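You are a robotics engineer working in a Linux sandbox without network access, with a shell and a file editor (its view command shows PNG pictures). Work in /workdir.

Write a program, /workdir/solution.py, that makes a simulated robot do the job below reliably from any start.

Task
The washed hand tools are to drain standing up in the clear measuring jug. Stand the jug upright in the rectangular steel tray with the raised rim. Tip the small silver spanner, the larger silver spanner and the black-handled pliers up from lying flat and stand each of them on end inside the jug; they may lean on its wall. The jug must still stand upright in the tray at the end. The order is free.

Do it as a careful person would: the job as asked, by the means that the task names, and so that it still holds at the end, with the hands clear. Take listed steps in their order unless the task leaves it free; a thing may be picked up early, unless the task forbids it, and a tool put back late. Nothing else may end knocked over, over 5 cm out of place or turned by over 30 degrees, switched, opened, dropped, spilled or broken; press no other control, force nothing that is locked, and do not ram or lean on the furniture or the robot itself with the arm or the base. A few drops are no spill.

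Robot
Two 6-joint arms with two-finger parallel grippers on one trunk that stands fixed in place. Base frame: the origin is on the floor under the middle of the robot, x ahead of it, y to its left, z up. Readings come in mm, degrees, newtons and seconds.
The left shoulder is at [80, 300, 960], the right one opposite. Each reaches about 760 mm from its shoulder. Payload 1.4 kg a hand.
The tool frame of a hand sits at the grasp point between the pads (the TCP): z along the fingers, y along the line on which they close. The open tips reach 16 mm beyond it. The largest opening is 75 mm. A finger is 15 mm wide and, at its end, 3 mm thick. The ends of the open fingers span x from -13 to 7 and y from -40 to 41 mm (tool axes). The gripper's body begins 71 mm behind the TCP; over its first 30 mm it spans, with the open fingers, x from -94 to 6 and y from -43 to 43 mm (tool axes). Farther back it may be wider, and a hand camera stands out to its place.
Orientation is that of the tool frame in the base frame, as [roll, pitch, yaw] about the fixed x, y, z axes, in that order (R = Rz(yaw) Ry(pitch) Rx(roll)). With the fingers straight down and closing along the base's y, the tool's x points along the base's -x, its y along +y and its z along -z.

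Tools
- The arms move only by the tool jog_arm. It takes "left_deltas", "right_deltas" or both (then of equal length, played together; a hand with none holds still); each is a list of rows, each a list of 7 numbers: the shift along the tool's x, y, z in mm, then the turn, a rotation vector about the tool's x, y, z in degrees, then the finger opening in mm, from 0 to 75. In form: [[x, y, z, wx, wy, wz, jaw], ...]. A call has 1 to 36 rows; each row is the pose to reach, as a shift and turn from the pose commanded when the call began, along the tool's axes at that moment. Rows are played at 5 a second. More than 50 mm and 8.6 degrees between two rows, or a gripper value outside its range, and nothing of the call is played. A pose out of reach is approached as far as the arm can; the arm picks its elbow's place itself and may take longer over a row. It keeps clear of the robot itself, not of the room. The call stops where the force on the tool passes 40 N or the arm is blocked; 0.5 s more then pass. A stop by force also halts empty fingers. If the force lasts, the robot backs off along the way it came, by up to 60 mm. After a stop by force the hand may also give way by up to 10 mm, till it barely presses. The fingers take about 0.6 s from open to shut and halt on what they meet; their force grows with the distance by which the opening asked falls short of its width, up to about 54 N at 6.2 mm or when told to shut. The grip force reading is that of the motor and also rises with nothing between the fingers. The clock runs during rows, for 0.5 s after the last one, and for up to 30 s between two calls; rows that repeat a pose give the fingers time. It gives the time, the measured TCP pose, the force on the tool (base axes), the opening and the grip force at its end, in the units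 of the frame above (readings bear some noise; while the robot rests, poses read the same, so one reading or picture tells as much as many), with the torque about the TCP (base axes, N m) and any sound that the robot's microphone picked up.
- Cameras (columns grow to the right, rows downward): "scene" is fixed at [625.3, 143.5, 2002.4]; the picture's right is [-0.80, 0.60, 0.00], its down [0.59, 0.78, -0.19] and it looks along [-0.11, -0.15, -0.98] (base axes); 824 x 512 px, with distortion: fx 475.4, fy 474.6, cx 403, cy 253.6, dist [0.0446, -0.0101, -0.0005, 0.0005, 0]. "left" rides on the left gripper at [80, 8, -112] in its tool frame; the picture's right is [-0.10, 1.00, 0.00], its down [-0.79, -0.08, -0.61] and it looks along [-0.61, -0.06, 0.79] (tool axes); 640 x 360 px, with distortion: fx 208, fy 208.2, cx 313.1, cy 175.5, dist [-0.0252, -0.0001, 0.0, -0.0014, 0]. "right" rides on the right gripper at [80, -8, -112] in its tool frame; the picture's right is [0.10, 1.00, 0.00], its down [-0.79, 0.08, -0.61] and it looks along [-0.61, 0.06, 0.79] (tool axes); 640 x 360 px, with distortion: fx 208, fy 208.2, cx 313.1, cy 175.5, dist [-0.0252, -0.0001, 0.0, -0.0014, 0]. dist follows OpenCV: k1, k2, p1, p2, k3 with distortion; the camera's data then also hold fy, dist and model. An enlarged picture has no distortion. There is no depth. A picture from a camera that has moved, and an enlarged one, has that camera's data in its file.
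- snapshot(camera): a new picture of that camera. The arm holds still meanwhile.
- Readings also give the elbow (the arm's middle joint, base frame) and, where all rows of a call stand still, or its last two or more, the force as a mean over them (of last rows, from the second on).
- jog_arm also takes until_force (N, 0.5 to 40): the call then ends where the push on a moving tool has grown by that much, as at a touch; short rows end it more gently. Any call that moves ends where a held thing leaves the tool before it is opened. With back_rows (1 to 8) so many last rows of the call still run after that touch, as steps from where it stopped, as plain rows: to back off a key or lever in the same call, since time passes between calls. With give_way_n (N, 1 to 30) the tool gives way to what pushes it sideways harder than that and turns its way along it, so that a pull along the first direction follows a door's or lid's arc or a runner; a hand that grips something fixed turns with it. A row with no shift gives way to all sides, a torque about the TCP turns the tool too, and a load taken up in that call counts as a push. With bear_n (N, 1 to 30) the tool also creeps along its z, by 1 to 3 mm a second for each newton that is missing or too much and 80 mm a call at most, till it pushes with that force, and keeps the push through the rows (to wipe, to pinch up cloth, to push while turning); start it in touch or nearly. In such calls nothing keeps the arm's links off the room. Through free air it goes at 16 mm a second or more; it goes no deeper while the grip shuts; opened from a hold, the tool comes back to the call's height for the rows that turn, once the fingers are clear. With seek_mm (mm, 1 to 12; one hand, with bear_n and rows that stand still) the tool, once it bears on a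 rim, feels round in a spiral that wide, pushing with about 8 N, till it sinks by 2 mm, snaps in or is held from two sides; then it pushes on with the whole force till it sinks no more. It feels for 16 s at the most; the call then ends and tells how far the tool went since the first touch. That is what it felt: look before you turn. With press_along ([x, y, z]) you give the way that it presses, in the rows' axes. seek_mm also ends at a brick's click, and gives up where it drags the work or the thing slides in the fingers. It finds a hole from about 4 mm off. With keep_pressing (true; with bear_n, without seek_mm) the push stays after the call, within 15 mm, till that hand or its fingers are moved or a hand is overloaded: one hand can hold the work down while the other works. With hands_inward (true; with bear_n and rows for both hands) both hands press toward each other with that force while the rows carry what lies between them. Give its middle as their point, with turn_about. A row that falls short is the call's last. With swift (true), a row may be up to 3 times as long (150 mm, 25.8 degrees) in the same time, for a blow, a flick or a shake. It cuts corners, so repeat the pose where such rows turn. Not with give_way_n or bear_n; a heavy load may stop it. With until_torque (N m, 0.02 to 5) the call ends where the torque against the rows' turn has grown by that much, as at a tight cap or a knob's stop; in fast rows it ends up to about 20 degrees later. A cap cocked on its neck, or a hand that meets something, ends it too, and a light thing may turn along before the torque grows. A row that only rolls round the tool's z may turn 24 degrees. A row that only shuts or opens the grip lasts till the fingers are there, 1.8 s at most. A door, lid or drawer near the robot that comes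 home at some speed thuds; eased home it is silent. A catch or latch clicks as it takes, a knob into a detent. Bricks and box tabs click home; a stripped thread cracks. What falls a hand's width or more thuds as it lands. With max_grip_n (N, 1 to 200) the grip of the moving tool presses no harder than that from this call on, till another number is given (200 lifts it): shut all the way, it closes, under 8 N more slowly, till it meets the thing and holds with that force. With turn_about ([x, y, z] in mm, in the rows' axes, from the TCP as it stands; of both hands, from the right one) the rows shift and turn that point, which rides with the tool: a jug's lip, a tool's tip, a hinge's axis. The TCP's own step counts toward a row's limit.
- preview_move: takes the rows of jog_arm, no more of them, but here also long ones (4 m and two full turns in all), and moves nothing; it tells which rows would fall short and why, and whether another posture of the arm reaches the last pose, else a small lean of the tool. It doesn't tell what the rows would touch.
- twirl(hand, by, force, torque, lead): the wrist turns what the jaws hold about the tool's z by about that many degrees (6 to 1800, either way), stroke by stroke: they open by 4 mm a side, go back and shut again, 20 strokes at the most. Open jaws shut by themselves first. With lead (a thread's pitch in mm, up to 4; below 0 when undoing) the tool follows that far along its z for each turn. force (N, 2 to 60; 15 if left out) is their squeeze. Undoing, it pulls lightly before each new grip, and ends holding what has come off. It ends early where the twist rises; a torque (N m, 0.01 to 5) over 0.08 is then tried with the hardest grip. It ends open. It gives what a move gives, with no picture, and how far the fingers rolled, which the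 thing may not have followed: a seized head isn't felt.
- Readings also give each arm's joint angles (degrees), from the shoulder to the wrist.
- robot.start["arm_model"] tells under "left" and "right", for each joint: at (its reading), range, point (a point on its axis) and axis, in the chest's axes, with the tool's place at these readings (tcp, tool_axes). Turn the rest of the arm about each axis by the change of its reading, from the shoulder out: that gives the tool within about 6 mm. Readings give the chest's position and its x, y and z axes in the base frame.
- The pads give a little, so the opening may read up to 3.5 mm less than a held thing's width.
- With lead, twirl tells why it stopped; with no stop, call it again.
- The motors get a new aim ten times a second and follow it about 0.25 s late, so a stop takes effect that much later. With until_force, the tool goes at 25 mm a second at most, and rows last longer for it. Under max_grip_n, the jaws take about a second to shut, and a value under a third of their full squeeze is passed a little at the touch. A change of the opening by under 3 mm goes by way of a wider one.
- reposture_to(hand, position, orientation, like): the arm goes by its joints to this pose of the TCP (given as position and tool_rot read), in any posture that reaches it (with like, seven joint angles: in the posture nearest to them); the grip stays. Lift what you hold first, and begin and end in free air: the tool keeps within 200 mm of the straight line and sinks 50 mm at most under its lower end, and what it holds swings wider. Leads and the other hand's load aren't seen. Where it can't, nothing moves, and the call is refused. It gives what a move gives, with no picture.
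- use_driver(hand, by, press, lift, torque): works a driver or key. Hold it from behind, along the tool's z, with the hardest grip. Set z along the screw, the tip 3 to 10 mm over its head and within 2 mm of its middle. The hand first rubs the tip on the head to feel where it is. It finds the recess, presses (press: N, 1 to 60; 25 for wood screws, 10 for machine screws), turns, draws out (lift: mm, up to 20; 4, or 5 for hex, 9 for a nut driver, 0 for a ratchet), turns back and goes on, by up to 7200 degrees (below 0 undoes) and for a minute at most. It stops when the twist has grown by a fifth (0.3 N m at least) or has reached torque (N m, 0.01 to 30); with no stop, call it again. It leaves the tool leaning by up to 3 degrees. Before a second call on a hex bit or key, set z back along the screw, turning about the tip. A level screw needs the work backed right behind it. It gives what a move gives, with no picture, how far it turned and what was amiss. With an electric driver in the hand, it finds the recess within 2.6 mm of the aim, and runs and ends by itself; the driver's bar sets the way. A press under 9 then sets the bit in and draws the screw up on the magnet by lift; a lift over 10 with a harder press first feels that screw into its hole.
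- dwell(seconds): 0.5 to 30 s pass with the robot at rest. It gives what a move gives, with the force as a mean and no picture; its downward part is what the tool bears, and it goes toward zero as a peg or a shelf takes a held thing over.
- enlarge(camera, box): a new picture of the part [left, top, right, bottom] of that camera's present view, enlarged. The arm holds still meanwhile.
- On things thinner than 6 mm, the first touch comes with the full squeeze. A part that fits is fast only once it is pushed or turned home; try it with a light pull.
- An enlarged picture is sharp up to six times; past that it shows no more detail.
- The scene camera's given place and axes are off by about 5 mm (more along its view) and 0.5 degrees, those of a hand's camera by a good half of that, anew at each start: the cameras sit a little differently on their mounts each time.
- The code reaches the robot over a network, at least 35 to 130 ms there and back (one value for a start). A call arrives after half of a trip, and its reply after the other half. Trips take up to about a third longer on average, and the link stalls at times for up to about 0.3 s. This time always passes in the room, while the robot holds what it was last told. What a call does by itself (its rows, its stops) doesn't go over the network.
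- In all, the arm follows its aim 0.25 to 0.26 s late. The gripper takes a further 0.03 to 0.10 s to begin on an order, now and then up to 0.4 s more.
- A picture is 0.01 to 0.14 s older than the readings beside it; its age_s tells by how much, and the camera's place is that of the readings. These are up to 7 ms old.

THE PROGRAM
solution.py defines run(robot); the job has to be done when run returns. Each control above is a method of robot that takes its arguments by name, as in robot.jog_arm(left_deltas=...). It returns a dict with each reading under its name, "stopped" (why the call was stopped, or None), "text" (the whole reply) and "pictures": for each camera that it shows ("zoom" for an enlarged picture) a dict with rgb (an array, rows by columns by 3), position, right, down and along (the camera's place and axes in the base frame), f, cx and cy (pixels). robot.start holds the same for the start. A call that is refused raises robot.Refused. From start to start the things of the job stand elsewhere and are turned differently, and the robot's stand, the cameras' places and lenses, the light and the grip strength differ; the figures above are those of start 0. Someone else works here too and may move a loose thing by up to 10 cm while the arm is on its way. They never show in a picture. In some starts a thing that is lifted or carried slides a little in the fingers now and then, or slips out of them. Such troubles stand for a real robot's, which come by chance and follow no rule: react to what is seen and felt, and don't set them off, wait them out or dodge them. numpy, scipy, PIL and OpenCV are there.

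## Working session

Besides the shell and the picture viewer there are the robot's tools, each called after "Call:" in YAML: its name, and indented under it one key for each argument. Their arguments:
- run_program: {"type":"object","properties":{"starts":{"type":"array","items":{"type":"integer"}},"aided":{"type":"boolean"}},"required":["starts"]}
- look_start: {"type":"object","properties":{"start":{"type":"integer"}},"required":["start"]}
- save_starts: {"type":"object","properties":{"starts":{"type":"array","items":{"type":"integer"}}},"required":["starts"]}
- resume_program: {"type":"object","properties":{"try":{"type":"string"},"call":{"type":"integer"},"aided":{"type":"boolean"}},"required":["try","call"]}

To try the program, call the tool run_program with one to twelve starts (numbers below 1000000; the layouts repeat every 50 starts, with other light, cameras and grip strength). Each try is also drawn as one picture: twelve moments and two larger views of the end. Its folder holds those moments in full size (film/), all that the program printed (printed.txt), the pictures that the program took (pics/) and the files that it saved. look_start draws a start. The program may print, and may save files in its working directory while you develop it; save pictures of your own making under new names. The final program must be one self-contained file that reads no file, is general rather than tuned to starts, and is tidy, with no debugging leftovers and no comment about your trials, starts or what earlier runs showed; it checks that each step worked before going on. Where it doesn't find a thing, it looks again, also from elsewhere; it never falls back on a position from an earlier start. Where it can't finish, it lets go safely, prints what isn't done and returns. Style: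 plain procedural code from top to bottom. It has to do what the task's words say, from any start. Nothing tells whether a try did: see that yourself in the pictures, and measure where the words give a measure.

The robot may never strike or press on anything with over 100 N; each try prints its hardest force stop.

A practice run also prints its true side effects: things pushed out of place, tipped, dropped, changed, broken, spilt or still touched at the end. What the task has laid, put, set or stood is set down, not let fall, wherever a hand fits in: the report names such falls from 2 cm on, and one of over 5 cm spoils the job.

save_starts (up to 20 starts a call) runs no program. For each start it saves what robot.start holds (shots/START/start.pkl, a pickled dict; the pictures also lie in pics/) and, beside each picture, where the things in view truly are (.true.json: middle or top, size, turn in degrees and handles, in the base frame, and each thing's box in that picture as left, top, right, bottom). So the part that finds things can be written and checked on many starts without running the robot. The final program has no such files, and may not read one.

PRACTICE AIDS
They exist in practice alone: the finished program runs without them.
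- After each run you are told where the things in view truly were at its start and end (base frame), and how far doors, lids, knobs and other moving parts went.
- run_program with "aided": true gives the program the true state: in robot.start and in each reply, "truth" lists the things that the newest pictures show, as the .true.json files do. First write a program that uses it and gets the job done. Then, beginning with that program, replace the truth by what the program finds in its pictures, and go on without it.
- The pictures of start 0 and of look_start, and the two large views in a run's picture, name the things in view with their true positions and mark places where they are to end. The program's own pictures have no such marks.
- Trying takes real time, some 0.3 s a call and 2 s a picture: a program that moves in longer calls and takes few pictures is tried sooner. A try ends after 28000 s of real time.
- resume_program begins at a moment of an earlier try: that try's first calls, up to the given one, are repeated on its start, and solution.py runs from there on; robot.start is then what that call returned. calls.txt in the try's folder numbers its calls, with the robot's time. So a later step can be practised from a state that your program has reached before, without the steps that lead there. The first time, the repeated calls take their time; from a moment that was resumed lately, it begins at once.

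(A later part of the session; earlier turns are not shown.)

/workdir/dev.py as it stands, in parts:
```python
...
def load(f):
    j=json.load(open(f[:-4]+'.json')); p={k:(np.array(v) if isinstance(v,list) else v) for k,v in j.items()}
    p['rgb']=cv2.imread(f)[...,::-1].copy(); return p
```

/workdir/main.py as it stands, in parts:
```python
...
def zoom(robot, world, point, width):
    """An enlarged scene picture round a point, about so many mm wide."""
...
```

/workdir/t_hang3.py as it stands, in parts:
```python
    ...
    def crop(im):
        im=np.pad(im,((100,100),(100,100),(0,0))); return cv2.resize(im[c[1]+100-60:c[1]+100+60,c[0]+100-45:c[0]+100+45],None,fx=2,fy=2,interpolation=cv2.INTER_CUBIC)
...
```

View /workdir/pics/s46_seq.png

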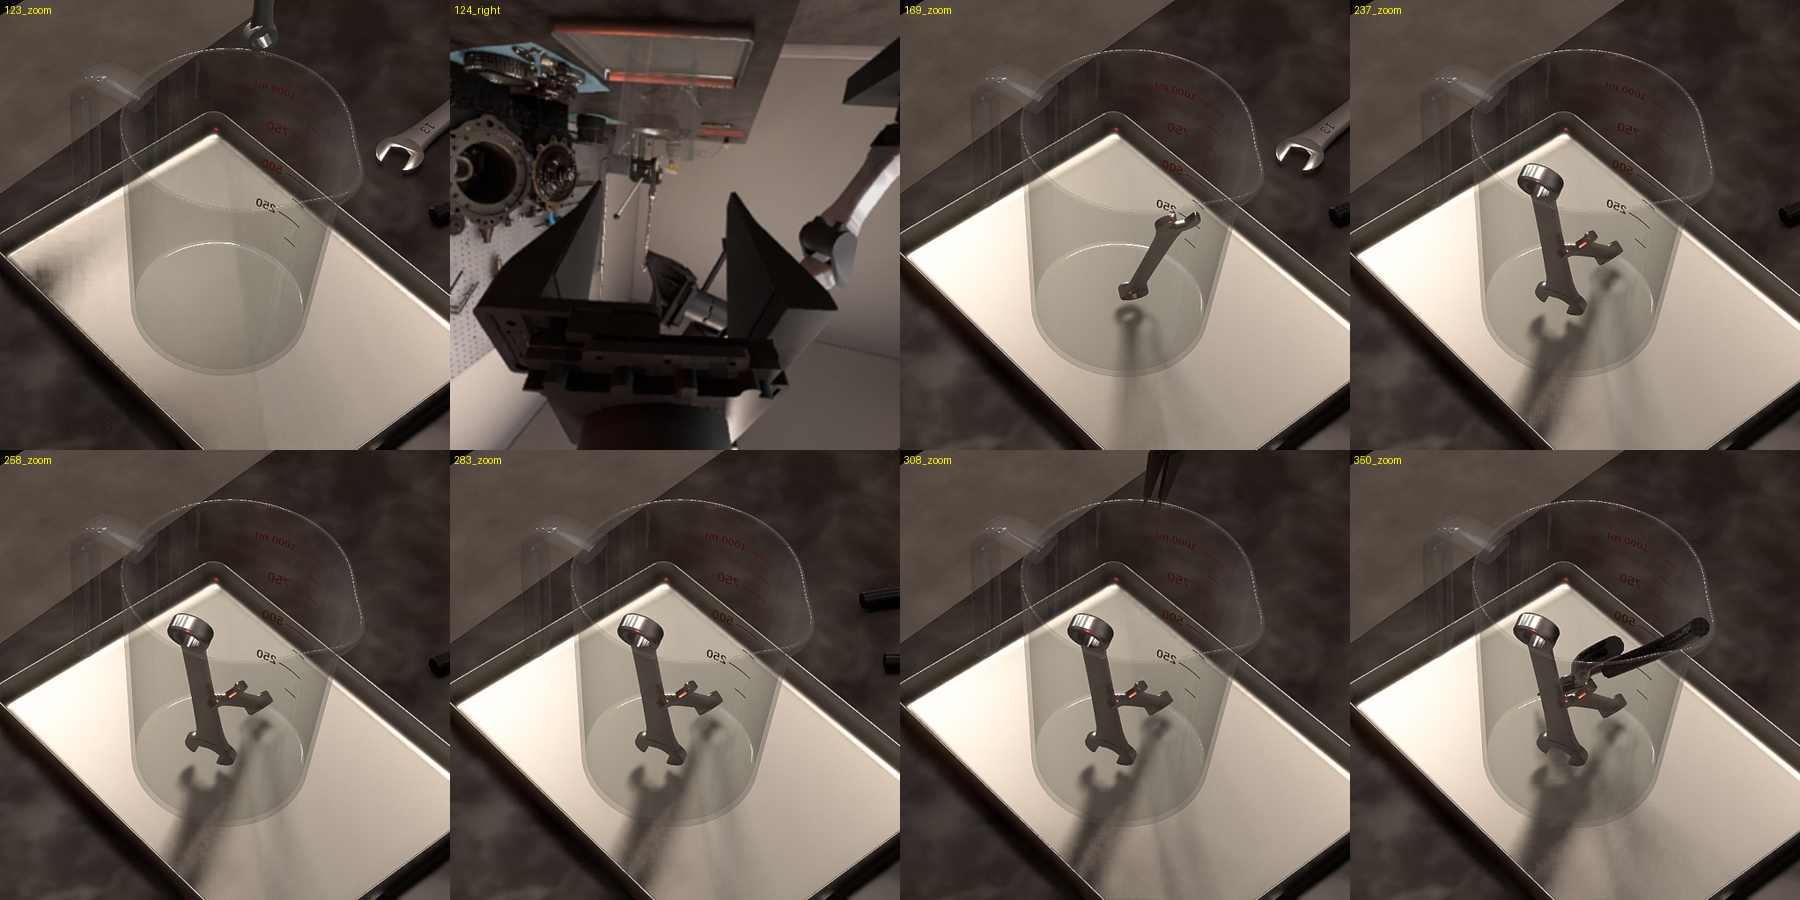

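```bash
cd /workdir && python - <<'E'
from PIL import Image, ImageDraw
import glob
out=Image.new('RGB',(1650,4*256+4*0))
rows=['061_start41','061_start43','061_start44','062_start47']
W,H=412,256
for j,r in enumerate(rows):
    fs=sorted(glob.glob(f'runs/{r}/film/*.png'))
    for i,k in enumerate((0,3,5,7)):
        im=Image.open(fs[k]).convert('RGB').resize((W,H)); ImageDraw.Draw(im).text((4,14),r+' '+fs[k].split('/')[-1],fill=(255,255,0))
        out.paste(im,(W*i,H*j))
out.save('pics/retries.png')
E
for r in 061_start44 062_start47; do python - <<E
import glob,json
print('$r',' '.join(f"{z.split('/')[-1][:-5]}:{int(json.load(open(z))['f'])}" for z in sorted(glob.glob('runs/$r/pics/*.json'))[18:70]))
E
done
```

```text
061_start44 031_zoom:2599 032_zoom:2564 033_zoom:2625 036_left:208 039_left:208 042_left:208 044_left:208 048_left:208 052_zoom:1887 053_zoom:2218 054_zoom:2599 055_zoom:2564 056_zoom:2625 059_zoom:2218 067_zoom:1887 084_zoom:1887 085_zoom:2126 086_zoom:2599 087_zoom:2564 088_zoom:2625 089_zoom:1199 094_right:208 097_left:208 113_zoom:2126 114_right:208 116_zoom:2126 117_right:208 151_zoom:1199 152_zoom:2780 153_zoom:2780 154_zoom:2777 155_zoom:2777 156_zoom:2708 158_zoom:2780 159_zoom:2708 160_zoom:2743 161_zoom:2777 162_zoom:2777 163_zoom:1887 164_zoom:2126 165_zoom:2599 166_zoom:2625 167_zoom:1199 170_right:208 174_left:208 189_zoom:2126 210_zoom:1199 211_zoom:1887 212_zoom:2126 213_zoom:2599 214_zoom:2625 215_zoom:1887
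062_start47 028_zoom:2804 029_zoom:2799 030_zoom:2784 033_left:208 035_left:208 038_left:208 040_left:208 045_left:208 049_zoom:1854 050_zoom:2031 051_zoom:2804 052_zoom:2823 053_zoom:2810 056_zoom:2031 064_zoom:1854 081_zoom:1854 082_zoom:2092 083_zoom:2804 084_zoom:2799 085_zoom:2810 086_zoom:1056 087_zoom:1082 088_zoom:1103 089_zoom:1141 090_zoom:2101 091_zoom:2082 092_zoom:2201 093_zoom:2102 094_zoom:1992 095_zoom:2080 096_zoom:2099 099_right:208 101_right:208 103_right:208 106_right:208 108_right:208 110_right:208 115_left:208 117_left:208 120_left:208 122_left:208 124_left:208 126_left:208 130_zoom:1177 136_right:208 139_left:208 155_zoom:2079 156_right:208 187_zoom:1177 188_zoom:2746 189_zoom:2674 190_zoom:2674
```

View /workdir/pics/retries.png

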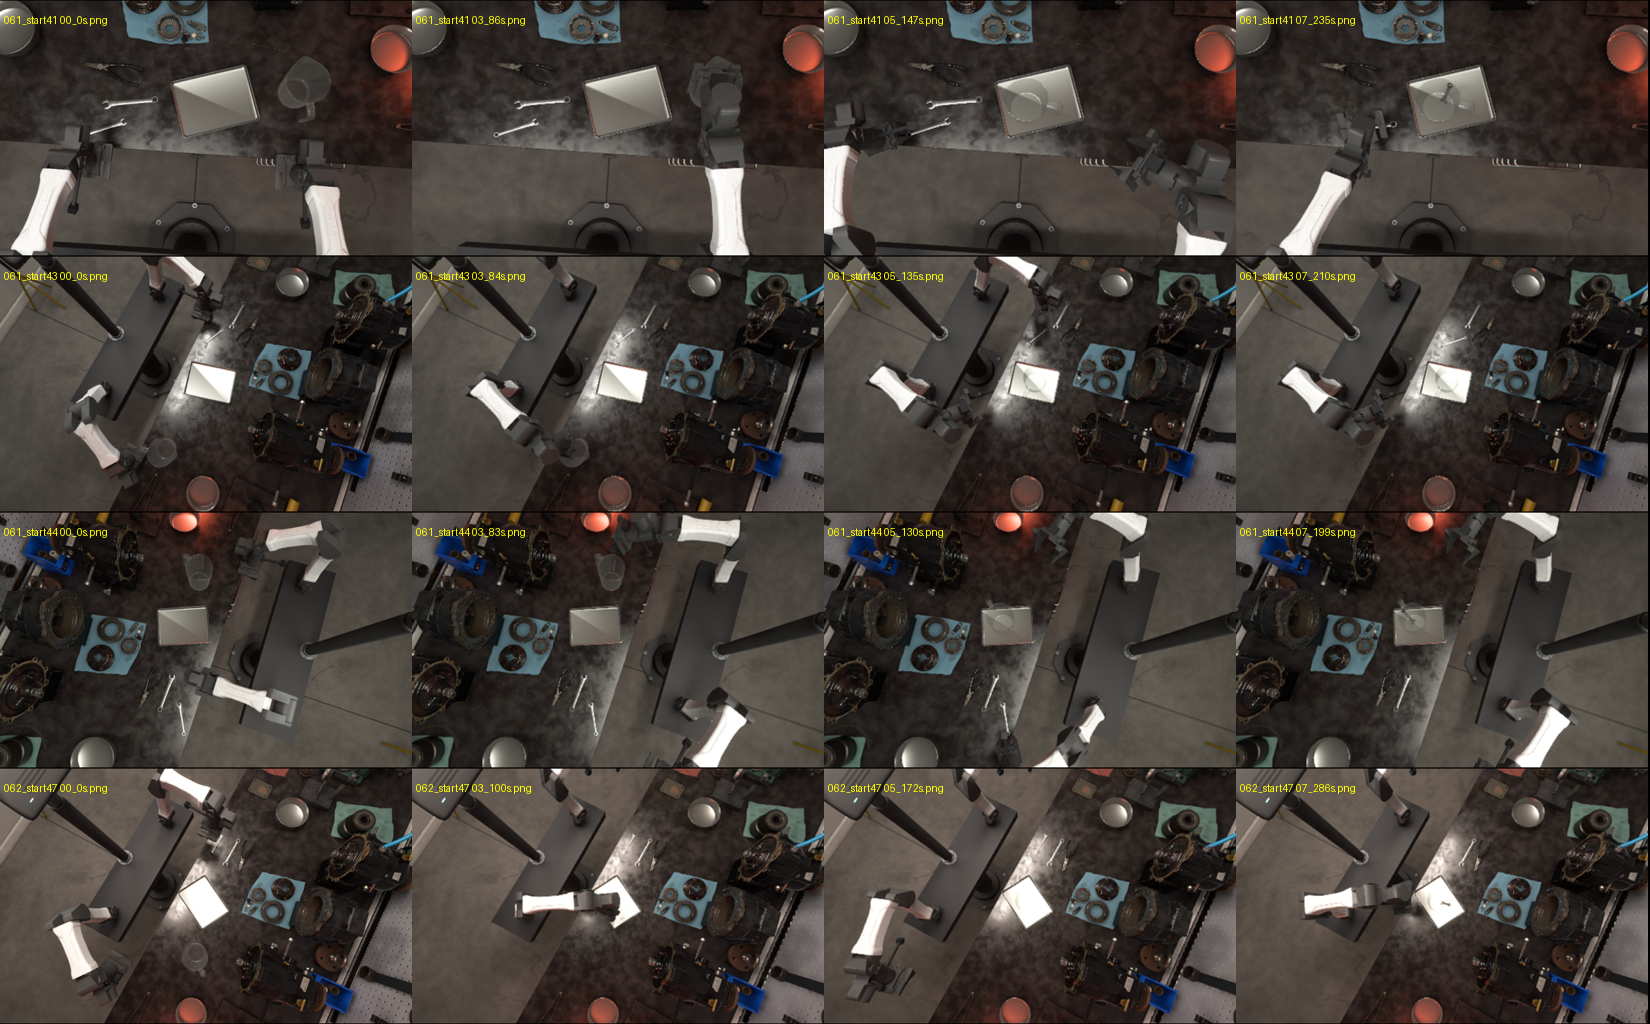

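Call:
run_program:
  starts: [600,601,602,603,604,605,606,607,608,609,610,611]

```text
start 600: the program ran to its end; ended at 459 s after 298 calls; force stops 0; side effects: none; picture: runs/063_start600/film.png
truly, at the start (base frame, mm): measuring jug middle [609.0, -238.0, 972.0], turned 36.0 degrees; drying tray top [538.0, 25.0, 901.0], turned -180.0 degrees; spanner middle [431.0, 343.0, 903.0], turned -52.0 degrees; oil jug top [597.0, -247.0, 904.0], turned 36.0 degrees; spanner middle [514.0, 446.0, 904.0], turned -92.0 degrees; circlip pliers middle [604.0, 220.0, 905.0], turned -144.0 degrees; spanners drawer middle [560.0, -300.0, 740.0], slid to 0.0 (shut 0.0, open 400.0); pliers handle middle [602.0, 255.0, 906.0], turned to -0.0 degrees (shut 0.0, open 14.0); drying tray middle [538.0, 25.0, 909.0], turned -180.0 degrees; bearings drawer middle [560.0, -300.0, 624.0], slid to 0.0 (shut 0.0, open 400.0); steel tongs middle [516.0, -636.0, 908.0], turned -90.0 degrees
truly, at the end (base frame, mm): measuring jug middle [540.0, 20.0, 976.0], turned 36.0 degrees; drying tray top [538.0, 25.0, 901.0], turned -180.0 degrees; spanner middle [559.0, 4.0, 976.0], turned 177.0 degrees; spanner middle [543.0, -9.0, 989.0], turned -59.0 degrees; circlip pliers middle [526.0, 3.0, 989.0], turned 166.0 degrees; steel tongs middle [516.0, -636.0, 908.0], turned -90.0 degrees; inspection cover middle [500.0, 760.0, 904.0], turned -90.0 degrees
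truly, parts that move: spanners drawer slides from 0 (shut) to 400 (open) mm: 0 at the start, 0 to 0 on the way, 0 at the end; pliers handle turns from 0 (shut) to 14 (open) degrees: -0 at the start, -0 to -0 on the way, -0 at the end; bearings drawer slides from 0 (shut) to 400 (open) mm: 0 at the start, 0 to 0 on the way, 0 at the end; bolted input shaft turns from 0 (shut) to 360 (open) degrees: 0 at the start, 0 to 0 on the way, 0 at the end; bolt shank slides from 0 (shut) to 63 (open) mm: 0 at the start, 0 to 0 on the way, 0 at the end; inner mounting bolt turns from 0 (shut) to 14283 (open) degrees: 0 at the start, 0 to 0 on the way, 0 at the end
Looking again: the jug is no longer where it was seen.
Looking again: the pliers did not show under the hand.
The jug stands in the tray with all three tools in it.

start 601: the program ran to its end; ended at 537 s after 333 calls; force stops 0; side effects: none; picture: runs/063_start601/film.png
truly, at the start (base frame, mm): measuring jug middle [477.0, -386.0, 972.0], turned 167.0 degrees; drying tray top [495.0, 66.0, 901.0], turned 104.0 degrees; spanner middle [429.0, 489.0, 903.0], turned -80.0 degrees; oil jug top [491.0, -389.0, 904.0], turned 167.0 degrees; spanner middle [439.0, 332.0, 903.0], turned -5.0 degrees; circlip pliers middle [614.0, 372.0, 905.0], turned 77.0 degrees; steel tongs middle [516.0, -636.0, 908.0], turned -90.0 degrees; drying tray middle [495.0, 66.0, 909.0], turned 104.0 degrees; pliers handle middle [639.0, 347.0, 906.0], turned to -0.0 degrees (shut 0.0, open 14.0); spanners drawer middle [560.0, -300.0, 740.0], slid to 0.0 (shut 0.0, open 400.0); bearings drawer middle [560.0, -300.0, 624.0], slid to 0.0 (shut 0.0, open 400.0); steel parts dish middle [730.0, -480.0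, 921.0], turned -90.0 degrees
truly, at the end (base frame, mm): measuring jug middle [495.0, 56.0, 976.0], turned -95.0 degrees; spanner middle [523.0, 83.0, 975.0], turned 10.0 degrees; spanner middle [502.0, 59.0, 984.0], turned 118.0 degrees; circlip pliers middle [501.0, 68.0, 986.0], turned -177.0 degrees; steel tongs middle [516.0, -636.0, 908.0], turned -90.0 degrees; inspection cover middle [500.0, 760.0, 904.0], turned -90.0 degrees
truly, parts that move: pliers handle turns from 0 (shut) to 14 (open) degrees: -0 at the start, -0 to -0 on the way, -0 at the end; spanners drawer slides from 0 (shut) to 400 (open) mm: 0 at the start, 0 to 0 on the way, 0 at the end; bearings drawer slides from 0 (shut) to 400 (open) mm: 0 at the start, 0 to 0 on the way, 0 at the end; bolted input shaft turns from 0 (shut) to 360 (open) degrees: 0 at the start, 0 to 0 on the way, 0 at the end; heater dial turns from 0 (shut) to 90 (open) degrees: 0 at the start, 0 to 0 on the way, 0 at the end
Looking again: the jug is no longer where it was seen.
Looking again: the pliers slipped out of the fingers.
The jug stands in the tray with all three tools in it.

start 602: the program ran to its end; ended at 580 s after 392 calls; force stops 0; side effects: none; picture: runs/063_start602/film.png
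truly, at the start (base frame, mm): measuring jug middle [477.0, -470.0, 972.0], turned -61.0 degrees; drying tray top [536.0, -76.0, 901.0], turned -130.0 degrees; spanner middle [439.0, 290.0, 903.0], turned -41.0 degrees; oil jug top [470.0, -457.0, 904.0], turned -61.0 degrees; spanner middle [530.0, 250.0, 904.0], turned -90.0 degrees; circlip pliers middle [631.0, 347.0, 905.0], turned 71.0 degrees; steel tongs middle [516.0, -736.0, 908.0], turned -90.0 degrees; spanners drawer middle [560.0, -400.0, 740.0], slid to 0.0 (shut 0.0, open 400.0); pliers handle middle [654.0, 320.0, 906.0], turned to -0.0 degrees (shut 0.0, open 14.0); bearings drawer middle [560.0, -400.0, 624.0], slid to 0.0 (shut 0.0, open 400.0); inspection cover middle [500.0, 660.0, 904.0], turned -90.0 degrees; steel parts dish middle [730.0, -580.0, 921.0], turned -90.0 degrees; heater dial middle [605.0, -868.0, 936.0], turned to 0.0 degrees (shut 0.0, open 90.0); drying tray middle [536.0, -76.0, 909.0], turned -130.0 degrees
truly, at the end (base frame, mm): measuring jug middle [541.0, -85.0, 976.0], turned -63.0 degrees; spanner middle [534.0, -63.0, 960.0], turned -31.0 degrees; oil jug top [534.0, -72.0, 908.0], turned -63.0 degrees; spanner middle [534.0, -62.0, 979.0], turned -56.0 degrees; circlip pliers middle [525.0, -99.0, 992.0], turned 160.0 degrees; inspection cover middle [500.0, 660.0, 904.0], turned -90.0 degrees; steel tongs middle [516.0, -736.0, 908.0], turned -90.0 degrees
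truly, parts that move: spanners drawer slides from 0 (shut) to 400 (open) mm: 0 at the start, 0 to 0 on the way, 0 at the end; pliers handle turns from 0 (shut) to 14 (open) degrees: -0 at the start, -0 to -0 on the way, -0 at the end; bearings drawer slides from 0 (shut) to 400 (open) mm: 0 at the start, 0 to 0 on the way, 0 at the end; heater dial turns from 0 (shut) to 90 (open) degrees: 0 at the start, 0 to 0 on the way, 0 at the end; bolted input shaft turns from 0 (shut) to 360 (open) degrees: 0 at the start, 0 to 0 on the way, 0 at the end; inner mounting bolt turns from 0 (shut) to 14283 (open) degrees: 0 at the start, 0 to 0 on the way, 0 at the end; bolt shank slides from 0 (shut) to 63 (open) mm: 0 at the start, 0 to 0 on the way, 0 at the end; gauge lifter slides from 0 (shut) to 20 (open) mm: -0 at the start, -0 to -0 on the way, -0 at the end
Looking again: the jug is no longer where it was seen.
The jug stands in the tray with all three tools in it.

start 603: the program ran to its end; ended at 714 s after 462 calls; force stops 0; side effects: none; picture: runs/063_start603/film.png
truly, at the start (base frame, mm): measuring jug middle [546.0, -357.0, 972.0], turned -99.0 degrees; drying tray top [636.0, -96.0, 901.0], turned -74.0 degrees; spanner middle [512.0, 139.0, 903.0], turned -125.0 degrees; oil jug top [548.0, -343.0, 904.0], turned -99.0 degrees; spanner middle [594.0, 333.0, 904.0], turned -82.0 degrees; circlip pliers middle [724.0, 162.0, 905.0], turned 84.0 degrees; steel tongs middle [616.0, -736.0, 908.0], turned -90.0 degrees; pliers handle middle [752.0, 140.0, 906.0], turned to -0.0 degrees (shut 0.0, open 14.0); spanners drawer middle [660.0, -400.0, 740.0], slid to 0.0 (shut 0.0, open 400.0); inspection cover middle [600.0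, 660.0, 904.0], turned -90.0 degrees
truly, at the end (base frame, mm): measuring jug middle [608.0, -71.0, 976.0], turned -99.0 degrees; drying tray top [636.0, -96.0, 901.0], turned -74.0 degrees; spanner middle [631.0, -76.0, 975.0], turned -52.0 degrees; spanner middle [628.0, -78.0, 989.0], turned 133.0 degrees; circlip pliers middle [604.0, -75.0, 989.0], turned 159.0 degrees
truly, parts that move: pliers handle turns from 0 (shut) to 14 (open) degrees: -0 at the start, -0 to -0 on the way, 0 at the end; spanners drawer slides from 0 (shut) to 400 (open) mm: 0 at the start, 0 to 0 on the way, 0 at the end; bolted input shaft turns from 0 (shut) to 360 (open) degrees: 0 at the start, 0 to 0 on the way, 0 at the end; bearings drawer slides from 0 (shut) to 400 (open) mm: 0 at the start, 0 to 0 on the way, 0 at the end; inner mounting bolt turns from 0 (shut) to 14283 (open) degrees: 0 at the start, 0 to 0 on the way, 0 at the end
Looking again: the small spanner slipped out of the fingers.
Looking again: the small spanner slipped out of the fingers.
The jug stands in the tray with all three tools in it.

start 604: the program ran to its end; ended at 426 s after 291 calls; force stops 0; side effects: none; picture: runs/063_start604/film.png
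truly, at the start (base frame, mm): measuring jug middle [539.0, -471.0, 972.0], turned -23.0 degrees; drying tray top [540.0, -13.0, 901.0], turned -4.0 degrees; spanner middle [449.0, 369.0, 903.0], turned -95.0 degrees; oil jug top [526.0, -465.0, 904.0], turned -23.0 degrees; spanner middle [524.0, 206.0, 904.0], turned 81.0 degrees; circlip pliers middle [626.0, 245.0, 905.0], turned 67.0 degrees; steel tongs middle [516.0, -736.0, 908.0], turned -90.0 degrees; spanners drawer middle [560.0, -400.0, 740.0], slid to 0.0 (shut 0.0, open 400.0); pliers handle middle [647.0, 216.0, 906.0], turned to -0.0 degrees (shut 0.0, open 14.0); bearings drawer middle [560.0, -400.0, 624.0], slid to 0.0 (shut 0.0, open 400.0); drying tray middle [540.0, -13.0, 909.0], turned -4.0 degrees; steel parts dish middle [730.0, -580.0, 921.0], turned -90.0 degrees; inspection cover middle [500.0, 660.0, 904.0], turned -90.0 degrees; heater dial middle [605.0, -868.0, 936.0], turned to 0.0 degrees (shut 0.0, open 90.0)
truly, at the end (base frame, mm): measuring jug middle [559.0, -21.0, 976.0], turned -19.0 degrees; spanner middle [576.0, -35.0, 977.0], turned -42.0 degrees; spanner middle [560.0, -31.0, 987.0], turned -78.0 degrees; circlip pliers middle [543.0, -25.0, 989.0], turned 168.0 degrees; inspection cover middle [500.0, 660.0, 904.0], turned -90.0 degrees; steel tongs middle [516.0, -736.0, 908.0], turned -90.0 degrees
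truly, parts that move: spanners drawer slides from 0 (shut) to 400 (open) mm: 0 at the start, 0 to 0 on the way, 0 at the end; pliers handle turns from 0 (shut) to 14 (open) degrees: -0 at the start, -0 to 3.3 on the way, 3.3 at the end; bearings drawer slides from 0 (shut) to 400 (open) mm: 0 at the start, 0 to 0 on the way, 0 at the end; heater dial turns from 0 (shut) to 90 (open) degrees: 0 at the start, 0 to 0 on the way, 0 at the end; bolted input shaft turns from 0 (shut) to 360 (open) degrees: 0 at the start, 0 to 0 on the way, 0 at the end; outer mounting bolt turns from 0 (shut) to 9474 (open) degrees: 0 at the start, 0 to 0 on the way, 0 at the end; bolt shank slides from 0 (shut) to 42 (open) mm: 0 at the start, 0 to 0 on the way, 0 at the end; inner mounting bolt turns from 0 (shut) to 14283 (open) degrees: 0 at the start, 0 to 0 on the way, 0 at the end
The jug stands in the tray with all three tools in it.

start 605: the program ran to its end; ended at 443 s after 317 calls; force stops 0; side effects: none; picture: runs/063_start605/film.png
truly, at the start (base frame, mm): measuring jug middle [531.0, -292.0, 972.0], turned 148.0 degrees; drying tray top [437.0, -6.0, 901.0], turned -4.0 degrees; spanner middle [382.0, 266.0, 903.0], turned -22.0 degrees; oil jug top [543.0, -300.0, 904.0], turned 148.0 degrees; spanner middle [490.0, 261.0, 904.0], turned 83.0 degrees; circlip pliers middle [572.0, 312.0, 905.0], turned 101.0 degrees; pliers handle middle [605.0, 299.0, 906.0], turned to -0.0 degrees (shut 0.0, open 14.0); steel tongs middle [466.0, -686.0, 908.0], turned -90.0 degrees; drying tray middle [437.0, -6.0, 909.0], turned -4.0 degrees; spanners drawer middle [510.0, -350.0, 740.0], slid to 0.0 (shut 0.0, open 400.0); neutral switch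 middle [689.0, 104.0, 910.0], turned -135.0 degrees; pump drive gear middle [711.0, 154.0, 907.0], turned -96.0 degrees
truly, at the end (base frame, mm): measuring jug middle [434.0, -20.0, 976.0], turned -119.0 degrees; drying tray top [437.0, -6.0, 901.0], turned -4.0 degrees; spanner middle [473.0, -9.0, 976.0], turned 173.0 degrees; oil jug top [441.0, -8.0, 908.0], turned -119.0 degrees; spanner middle [430.0, -45.0, 993.0], turned 68.0 degrees; circlip pliers middle [444.0, -13.0, 986.0], turned 158.0 degrees; inspection cover middle [450.0, 710.0, 904.0], turned -90.0 degrees; steel tongs middle [466.0, -686.0, 908.0], turned -90.0 degrees
truly, parts that move: pliers handle turns from 0 (shut) to 14 (open) degrees: -0 at the start, -0 to -0 on the way, -0 at the end; spanners drawer slides from 0 (shut) to 400 (open) mm: 0 at the start, 0 to 0 on the way, 0 at the end; bolted input shaft turns from 0 (shut) to 360 (open) degrees: 0 at the start, 0 to 0 on the way, 0 at the end; bolt shank slides from 0 (shut) to 42 (open) mm: 0 at the start, 0 to 0 on the way, 0 at the end; outer mounting bolt turns from 0 (shut) to 9474 (open) degrees: 0 at the start, 0 to 0 on the way, 0 at the end; bearings drawer slides from 0 (shut) to 400 (open) mm: 0 at the start, 0 to 0 on the way, 0 at the end; bolt shank slides from 0 (shut) to 63 (open) mm: 0 at the start, 0 to 0 on the way, 0 at the end; inner mounting bolt turns from 0 (shut) to 14283 (open) degrees: 0 at the start, 0 to 0 on the way, 0 at the end
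Looking again: the jug is no longer where it was seen.
Looking again: the small spanner did not show under the hand.
The jug stands in the tray with all three tools in it.

start 606: the program ran to its end; ended at 425 s after 286 calls; force stops 0; side effects: none; picture: runs/063_start606/film.png
truly, at the start (base frame, mm): measuring jug middle [548.0, -274.0, 972.0], turned -45.0 degrees; drying tray top [458.0, 30.0, 901.0], turned 59.0 degrees; spanner middle [528.0, 293.0, 903.0], turned 94.0 degrees; oil jug top [538.0, -264.0, 904.0], turned -45.0 degrees; spanner middle [432.0, 326.0, 904.0], turned 82.0 degrees; circlip pliers middle [582.0, 475.0, 905.0], turned 62.0 degrees; steel tongs middle [466.0, -636.0, 908.0], turned -90.0 degrees; drying tray middle [458.0, 30.0, 909.0], turned 59.0 degrees; pliers handle middle [600.0, 444.0, 906.0], turned to -0.0 degrees (shut 0.0, open 14.0); neutral switch middle [689.0, 154.0, 910.0], turned -135.0 degrees; pump drive gear middle [711.0, 204.0, 907.0], turned -96.0 degrees; spanners drawer middle [510.0, -300.0, 740.0], slid to 0.0 (shut 0.0, open 400.0); pump ring gear middle [716.0, 204.0, 907.0], turned -95.0 degrees; breather middle [692.0, 133.0, 907.0], turned 37.0 degrees; washer middle [690.0, 112.0, 901.0], turned -90.0 degrees
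truly, at the end (base frame, mm): measuring jug middle [472.0, 17.0, 976.0], turned -48.0 degrees; drying tray top [458.0, 30.0, 901.0], turned 59.0 degrees; spanner middle [464.0, 32.0, 962.0], turned 7.0 degrees; spanner middle [465.0, -11.0, 992.0], turned 89.0 degrees; circlip pliers middle [471.0, 17.0, 987.0], turned -151.0 degrees; steel tongs middle [466.0, -636.0, 908.0], turned -90.0 degrees; inspection cover middle [450.0, 760.0, 904.0], turned -90.0 degrees
truly, parts that move: pliers handle turns from 0 (shut) to 14 (open) degrees: -0 at the start, -0 to -0 on the way, -0 at the end; spanners drawer slides from 0 (shut) to 400 (open) mm: 0 at the start, 0 to 0 on the way, 0 at the end; bolted input shaft turns from 0 (shut) to 360 (open) degrees: 0 at the start, 0 to 0 on the way, 0 at the end; bolt shank slides from 0 (shut) to 42 (open) mm: 0 at the start, 0 to 0 on the way, 0 at the end; outer mounting bolt turns from 0 (shut) to 9474 (open) degrees: 0 at the start, 0 to 0 on the way, 0 at the end; bearings drawer slides from 0 (shut) to 400 (open) mm: 0 at the start, 0 to 0 on the way, 0 at the end; bolt shank slides from 0 (shut) to 63 (open) mm: 0 at the start, 0 to 0 on the way, 0 at the end; inner mounting bolt turns from 0 (shut) to 14283 (open) degrees: 0 at the start, 0 to 0 on the way, 0 at the end
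The jug stands in the tray with all three tools in it.

start 607: the program ran to its end; ended at 457 s after 295 calls; force stops 0; side effects: none; picture: runs/063_start607/film.png
truly, at the start (base frame, mm): measuring jug middle [513.0, -264.0, 972.0], turned 86.0 degrees; drying tray top [527.0, 67.0, 901.0], turned 138.0 degrees; spanner middle [423.0, 445.0, 903.0], turned -53.0 degrees; oil jug top [512.0, -279.0, 904.0], turned 86.0 degrees; spanner middle [524.0, 435.0, 904.0], turned -91.0 degrees; circlip pliers middle [616.0, 329.0, 905.0], turned 103.0 degrees; spanners drawer middle [560.0, -300.0, 740.0], slid to 0.0 (shut 0.0, open 400.0); drying tray middle [527.0, 67.0, 909.0], turned 138.0 degrees; pliers handle middle [649.0, 317.0, 906.0], turned to -0.0 degrees (shut 0.0, open 14.0); bearings drawer middle [560.0, -300.0, 624.0], slid to 0.0 (shut 0.0, open 400.0); steel tongs middle [516.0, -636.0, 908.0], turned -90.0 degrees
truly, at the end (base frame, mm): measuring jug middle [548.0, 85.0, 976.0], turned 47.0 degrees; drying tray top [527.0, 67.0, 901.0], turned 138.0 degrees; spanner middle [569.0, 78.0, 976.0], turned -169.0 degrees; oil jug top [538.0, 74.0, 908.0], turned 47.0 degrees; spanner middle [541.0, 34.0, 993.0], turned -96.0 degrees; circlip pliers middle [540.0, 62.0, 987.0], turned 175.0 degrees; steel tongs middle [516.0, -636.0, 908.0], turned -90.0 degrees; inspection cover middle [500.0, 760.0, 904.0], turned -90.0 degrees
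truly, parts that move: spanners drawer slides from 0 (shut) to 400 (open) mm: 0 at the start, 0 to 0 on the way, 0 at the end; pliers handle turns from 0 (shut) to 14 (open) degrees: -0 at the start, -0 to -0 on the way, -0 at the end; bearings drawer slides from 0 (shut) to 400 (open) mm: 0 at the start, 0 to 0 on the way, 0 at the end; bolted input shaft turns from 0 (shut) to 360 (open) degrees: 0 at the start, 0 to 0 on the way, 0 at the end
The jug stands in the tray with all three tools in it.

start 608: the program ran to its end; ended at 505 s after 341 calls; force stops 0; side effects: none; picture: runs/063_start608/film.png
truly, at the start (base frame, mm): measuring jug middle [707.0, -371.0, 972.0], turned 145.0 degrees; drying tray top [573.0, -16.0, 901.0], turned 116.0 degrees; spanner middle [510.0, 298.0, 903.0], turned -70.0 degrees; oil jug top [719.0, -379.0, 904.0], turned 145.0 degrees; spanner middle [620.0, 290.0, 904.0], turned -77.0 degrees; circlip pliers middle [700.0, 250.0, 905.0], turned -90.0 degrees; pliers handle middle [670.0, 269.0, 906.0], turned to -0.0 degrees (shut 0.0, open 14.0); spanners drawer middle [660.0, -400.0, 740.0], slid to 0.0 (shut 0.0, open 400.0); drying tray middle [573.0, -16.0, 909.0], turned 116.0 degrees; bearings drawer middle [660.0, -400.0, 624.0], slid to 0.0 (shut 0.0, open 400.0); inspection cover middle [600.0, 660.0, 904.0], turned -90.0 degrees
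truly, at the end (base frame, mm): measuring jug middle [570.0, -30.0, 976.0], turned -134.0 degrees; spanner middle [615.0, -34.0, 977.0], turned -175.0 degrees; oil jug top [580.0, -19.0, 908.0], turned -134.0 degrees; spanner middle [596.0, -46.0, 990.0], turned 119.0 degrees; circlip pliers middle [576.0, -27.0, 989.0], turned 152.0 degrees
truly, parts that move: pliers handle turns from 0 (shut) to 14 (open) degrees: -0 at the start, -0 to 1.6 on the way, -0 at the end; spanners drawer slides from 0 (shut) to 400 (open) mm: 0 at the start, 0 to 0 on the way, 0 at the end; bearings drawer slides from 0 (shut) to 400 (open) mm: 0 at the start, 0 to 0 on the way, 0 at the end; bolted input shaft turns from 0 (shut) to 360 (open) degrees: 0 at the start, 0 to 0 on the way, 0 at the end; bolt shank slides from 0 (shut) to 42 (open) mm: 0 at the start, 0 to 0 on the way, 0 at the end; inner mounting bolt turns from 0 (shut) to 14283 (open) degrees: 0 at the start, 0 to 0 on the way, 0 at the end; bolt shank slides from 0 (shut) to 63 (open) mm: 0 at the start, 0 to 0 on the way, 0 at the end
Looking again: the pliers did not show under the hand.
The jug stands in the tray with all three tools in it.

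start 609: the program ran to its end; ended at 509 s after 359 calls; force stops 0; side effects: none; picture: runs/063_start609/film.png
truly, at the start (base frame, mm): measuring jug middle [543.0, -331.0, 972.0], turned -68.0 degrees; drying tray top [652.0, 22.0, 901.0], turned 110.0 degrees; spanner middle [573.0, 326.0, 903.0], turned 91.0 degrees; spanner middle [630.0, 350.0, 904.0], turned -90.0 degrees; circlip pliers middle [704.0, 311.0, 905.0], turned -85.0 degrees; pliers handle middle [672.0, 327.0, 906.0], turned to -0.0 degrees (shut 0.0, open 14.0); drying tray middle [652.0, 22.0, 909.0], turned 110.0 degrees; spanners drawer middle [660.0, -300.0, 740.0], slid to 0.0 (shut 0.0, open 400.0); cross screwdriver middle [680.0, -430.0, 730.0], turned -90.0 degrees; bearings drawer middle [660.0, -300.0, 624.0], slid to 0.0 (shut 0.0, open 400.0)
truly, at the end (base frame, mm): measuring jug middle [675.0, 23.0, 976.0], turned -29.0 degrees; drying tray top [652.0, 22.0, 901.0], turned 110.0 degrees; spanner middle [683.0, 5.0, 976.0], turned 119.0 degrees; oil jug top [662.0, 30.0, 908.0], turned -29.0 degrees; spanner middle [668.0, 19.0, 983.0], turned -14.0 degrees; circlip pliers middle [663.0, 25.0, 986.0], turned 143.0 degrees
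truly, parts that move: pliers handle turns from 0 (shut) to 14 (open) degrees: -0 at the start, -0 to 0.3 on the way, -0 at the end; spanners drawer slides from 0 (shut) to 400 (open) mm: 0 at the start, 0 to 0 on the way, 0 at the end; bearings drawer slides from 0 (shut) to 400 (open) mm: 0 at the start, 0 to 0 on the way, 0 at the end; bolted input shaft turns from 0 (shut) to 360 (open) degrees: 0 at the start, 0 to 0 on the way, 0 at the end; bolt shank slides from 0 (shut) to 63 (open) mm: 0 at the start, 0 to 0 on the way, 0 at the end; inner mounting bolt turns from 0 (shut) to 14283 (open) degrees: 0 at the start, 0 to 0 on the way, 0 at the end
Looking again: the small spanner did not show under the hand.
The jug stands in the tray with all three tools in it.

start 610: the program ran to its end; ended at 562 s after 380 calls; force stops 0; side effects: none; picture: runs/063_start610/film.png
truly, at the start (base frame, mm): measuring jug middle [544.0, -266.0, 972.0], turned 68.0 degrees; drying tray top [625.0, 28.0, 901.0], turned -153.0 degrees; spanner middle [535.0, 327.0, 903.0], turned -68.0 degrees; oil jug top [539.0, -280.0, 904.0], turned 68.0 degrees; spanner middle [650.0, 377.0, 904.0], turned -90.0 degrees; circlip pliers middle [721.0, 395.0, 905.0], turned 100.0 degrees; drying tray middle [625.0, 28.0, 909.0], turned -153.0 degrees; pliers handle middle [754.0, 382.0, 906.0], turned to -0.0 degrees (shut 0.0, open 14.0); spanners drawer middle [660.0, -300.0, 740.0], slid to 0.0 (shut 0.0, open 400.0); bearings drawer middle [660.0, -300.0, 624.0], slid to 0.0 (shut 0.0, open 400.0)
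truly, at the end (base frame, mm): measuring jug middle [620.0, 31.0, 976.0], turned 42.0 degrees; drying tray top [625.0, 28.0, 901.0], turned -153.0 degrees; spanner middle [640.0, 1.0, 977.0], turned 150.0 degrees; spanner middle [624.0, 8.0, 987.0], turned -67.0 degrees; circlip pliers middle [606.0, 11.0, 989.0], turned 166.0 degrees
truly, parts that move: pliers handle turns from 0 (shut) to 14 (open) degrees: -0 at the start, -0 to 5.4 on the way, 0.1 at the end; spanners drawer slides from 0 (shut) to 400 (open) mm: 0 at the start, 0 to 0 on the way, 0 at the end; bearings drawer slides from 0 (shut) to 400 (open) mm: 0 at the start, 0 to 0 on the way, 0 at the end; bolted input shaft turns from 0 (shut) to 360 (open) degrees: 0 at the start, 0 to 0 on the way, 0 at the end; inner mounting bolt turns from 0 (shut) to 14283 (open) degrees: 0 at the start, 0 to 0 on the way, 0 at the end; bolt shank slides from 0 (shut) to 63 (open) mm: 0 at the start, 0 to 0 on the way, 0 at the end; hosed input shaft turns from 0 (shut) to 360 (open) degrees: -0 at the start, -0 to -0 on the way, -0 at the end
Looking again: the pliers slipped out of the fingers.
Looking again: the pliers slipped out of the fingers.
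The jug stands in the tray with all three tools in it.

start 611: the program ran to its end; ended at 483 s after 334 calls; force stops 0; side effects: none; picture: runs/063_start611/film.png
truly, at the start (base frame, mm): measuring jug middle [465.0, -368.0, 972.0], turned -48.0 degrees; drying tray top [478.0, 0.0, 901.0], turned 69.0 degrees; spanner middle [483.0, 345.0, 903.0], turned 87.0 degrees; oil jug top [455.0, -357.0, 904.0], turned -48.0 degrees; spanner middle [536.0, 284.0, 904.0], turned 92.0 degrees; circlip pliers middle [624.0, 274.0, 905.0], turned -70.0 degrees; pliers handle middle [589.0, 281.0, 906.0], turned to -0.0 degrees (shut 0.0, open 14.0); spanners drawer middle [560.0, -400.0, 740.0], slid to 0.0 (shut 0.0, open 400.0); drying tray middle [478.0, 0.0, 909.0], turned 69.0 degrees; steel tongs middle [516.0, -736.0, 908.0], turned -90.0 degrees; bearings drawer middle [560.0, -400.0, 624.0], slid to 0.0 (shut 0.0, open 400.0); inspection cover middle [500.0, 660.0, 904.0], turned -90.0 degrees
truly, at the end (base frame, mm): measuring jug middle [489.0, -16.0, 976.0], turned -59.0 degrees; spanner middle [504.0, -13.0, 973.0], turned 139.0 degrees; oil jug top [481.0, -3.0, 908.0], turned -59.0 degrees; spanner middle [494.0, -21.0, 988.0], turned -48.0 degrees; circlip pliers middle [480.0, -8.0, 988.0], turned 148.0 degrees; inspection cover middle [500.0, 660.0, 904.0], turned -90.0 degrees
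truly, parts that move: pliers handle turns from 0 (shut) to 14 (open) degrees: -0 at the start, -0 to -0 on the way, -0 at the end; spanners drawer slides from 0 (shut) to 400 (open) mm: 0 at the start, 0 to 0 on the way, 0 at the end; bearings drawer slides from 0 (shut) to 400 (open) mm: 0 at the start, 0 to 0 on the way, 0 at the end; bolted input shaft turns from 0 (shut) to 360 (open) degrees: 0 at the start, 0 to 0 on the way, 0 at the end; hosed input shaft turns from 0 (shut) to 360 (open) degrees: -0 at the start, -0 to -0 on the way, -0 at the end
Looking again: the jug is no longer where it was seen.
The jug stands in the tray with all three tools in it.
```

```bash
cd /workdir; grep -c "jug is no longer" runs/0{44,45,46,49,50,52,58,61,62,63}*/printed.txt | grep -v ":0"; sed -n '/^def match/,/^def search/p' main.py; sed -n '/^def without_glare/,/^# ----/p' main.py
```

```text
runs/044_start34/printed.txt:1
runs/045_start33/printed.txt:1
runs/046_start12/printed.txt:2
runs/046_start133/printed.txt:1
runs/049_start12/printed.txt:1
runs/049_start305/printed.txt:1
runs/052_start35/printed.txt:2
runs/058_start86/printed.txt:1
runs/058_start89/printed.txt:1
runs/061_start44/printed.txt:1
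runs/062_start47/printed.txt:1
runs/063_start600/printed.txt:1
runs/063_start601/printed.txt:1
runs/063_start602/printed.txt:1
runs/063_start605/printed.txt:1
runs/063_start611/printed.txt:1
def match(picture, shape, pose, spread):
    """How well the picture's edges follow the shape at this pose: about 0 by chance, 1 at best."""
    points, tangents, weights = shape
    pixels = project(picture, apply(pose, points))
    step = project(picture, apply(pose, points + 0.3 * tangents)) - pixels
    seen = visible(picture, pixels)
    direction = np.exp(-2j * np.arctan2(step[seen, 1], step[seen, 0]))
    found = map_coordinates(edges(picture, spread), pixels[seen, ::-1].T, order=1)
    least_seen = picture.get("least seen", 0.6) * weights.sum()
    return float((found * direction).real @ weights[seen] / max(weights[seen].sum(), least_seen, 1e-9))


def best_fit(score, scales, spreads, draws=0, pull=0.002):
    """The parameters near zero, of about these sizes, that give the best score(parameters, spread)."""
    scales = np.array(scales, float)
    starts = np.vstack([np.zeros(len(scales)), np.random.default_rng(0).normal(size=(draws, len(scales)))])
    ranked = sorted(starts, key=lambda s: pull * s @ s - score(s * scales, spreads[0]))
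    results = []
    for x in ranked[:3]:
        for spread in spreads:
            simplex = x + np.vstack([np.zeros(len(x)), np.eye(len(x))]) * 0.4 * (spread + 0.5) / (spreads[0] + 0.5)
            result = minimize(lambda s: pull * s @ s - score(s * scales, spread), x, method="Nelder-Mead",
                              options={"initial_simplex": simplex, "xatol": 0.02, "fatol": 1e-3})
            x = result.x
        results.append((result.fun, x * scales))
    x = min(results, key=lambda r: r[0])[1]
    return x, score(x, spreads[-1])


# ---------------------------------------------------------------- finding things

AREA = np.array([[270.0, -680.0], [830.0, 680.0]])
CELL = 2


def plan_field(pictures, height):
    """The edge field of a level plane over the work area, rows along y and columns along x."""
    xs, ys = (np.arange(low, high) for low, high in AREA.T)
    grid = np.stack([*np.meshgrid(xs, ys), np.full((len(ys), len(xs)), height)], -1)
    total, cover = 0, 1e-6
    for picture in pictures:
        pixels = project(picture, grid).astype(np.float32)
        valid = visible(picture, pixels, 5)
        if valid.any():
            grey = cv2.remap(log_grey(picture), pixels, None, cv2.INTER_LINEAR, borderMode=cv2.BORDER_REPLICATE)
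            total, cover = total + edge_field(grey, valid), cover + valid
    field = smooth(total / cover + np.zeros(grid.shape[:2], np.complex64), 1.2)
    return field[::CELL, ::CELL]


def search(pictures, name, flipped=False, count=5, fields=None):
def without_glare(picture):
    """The picture with its blown-out parts hidden, since nothing of a clear thing shows there."""
    glare = cv2.erode((picture["rgb"].min(2) >= 245).astype(np.uint8), np.ones((9, 9), np.uint8)) > 0
    return {**picture, "edges": picture.setdefault("edges", {}), "hidden": glare | picture.get("hidden", False)}


def refine(picture, name, place, flipped=False, reach=(2.5, 2.5, 2.0), draws=0):
    """How well the thing fits the picture near this place, and where best; the jug or a tool may be off in scale."""
    shape, sight = shape_of(name, flipped), on_bench(place)[0] - picture["position"]
    if name == "jug":
        shape, picture = jug_outline(apply(inverse(on_bench(place)), picture["position"])), without_glare(picture)

    def score(x, spread):
        return match(picture, shape, shifted(on_bench(place + x[:3]), x[3] * sight), spread)

    x, fit = best_fit(score, (*reach, 0 if name == "tray" else 0.009), (3, 1), draws)
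    return fit, place + x[:3]


# ---------------------------------------------------------------- the arms
```

```bash
cd /workdir && cat > t_seqpics.py <<'E'
import glob,json,sys
from PIL import Image, ImageDraw
import numpy as np
def jugzooms(r):
    js=sorted(glob.glob(r+'/pics/*zoom.json'))
    last=json.load(open(js[-1]))
    o=[]
    for z in js:
        d=json.load(open(z))
        if abs(d['f']-last['f'])<0.02*last['f'] and abs(d['cx']-last['cx'])<60 and abs(d['cy']-last['cy'])<60: o.append(z[:-5]+'.png')
    return o
if __name__=='__main__':
    runs=sys.argv[1:]
    W=250; N=7
    out=Image.new('RGB',(W*N,W*len(runs)))
    for j,r in enumerate(runs):
        zs=jugzooms('runs/'+r); print(r,[z.split('/')[-1][:3] for z in zs])
        zs=zs[-N:]
        for i,z in enumerate(zs):
            im=Image.open(z).convert('RGB'); w,h=im.size; s=int(h*0.8)
            im=im.crop(((w-s)//2,(h-s)//2,(w+s)//2,(h+s)//2)).resize((W,W)); ImageDraw.Draw(im).text((4,4),r[4:]+' '+z.split('/')[-1][:3],fill=(255,255,0))
            out.paste(im,(W*i,W*j))
    out.save('pics/seq.png')
E
python t_seqpics.py 063_start602 063_start606
```

```text
063_start602 ['086', '113', '158', '194', '220', '237', '260', '264', '288', '304', '343', '346', '372', '397', '436']
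063_start606 ['081', '108', '154', '179', '222', '255', '281', '323']
```

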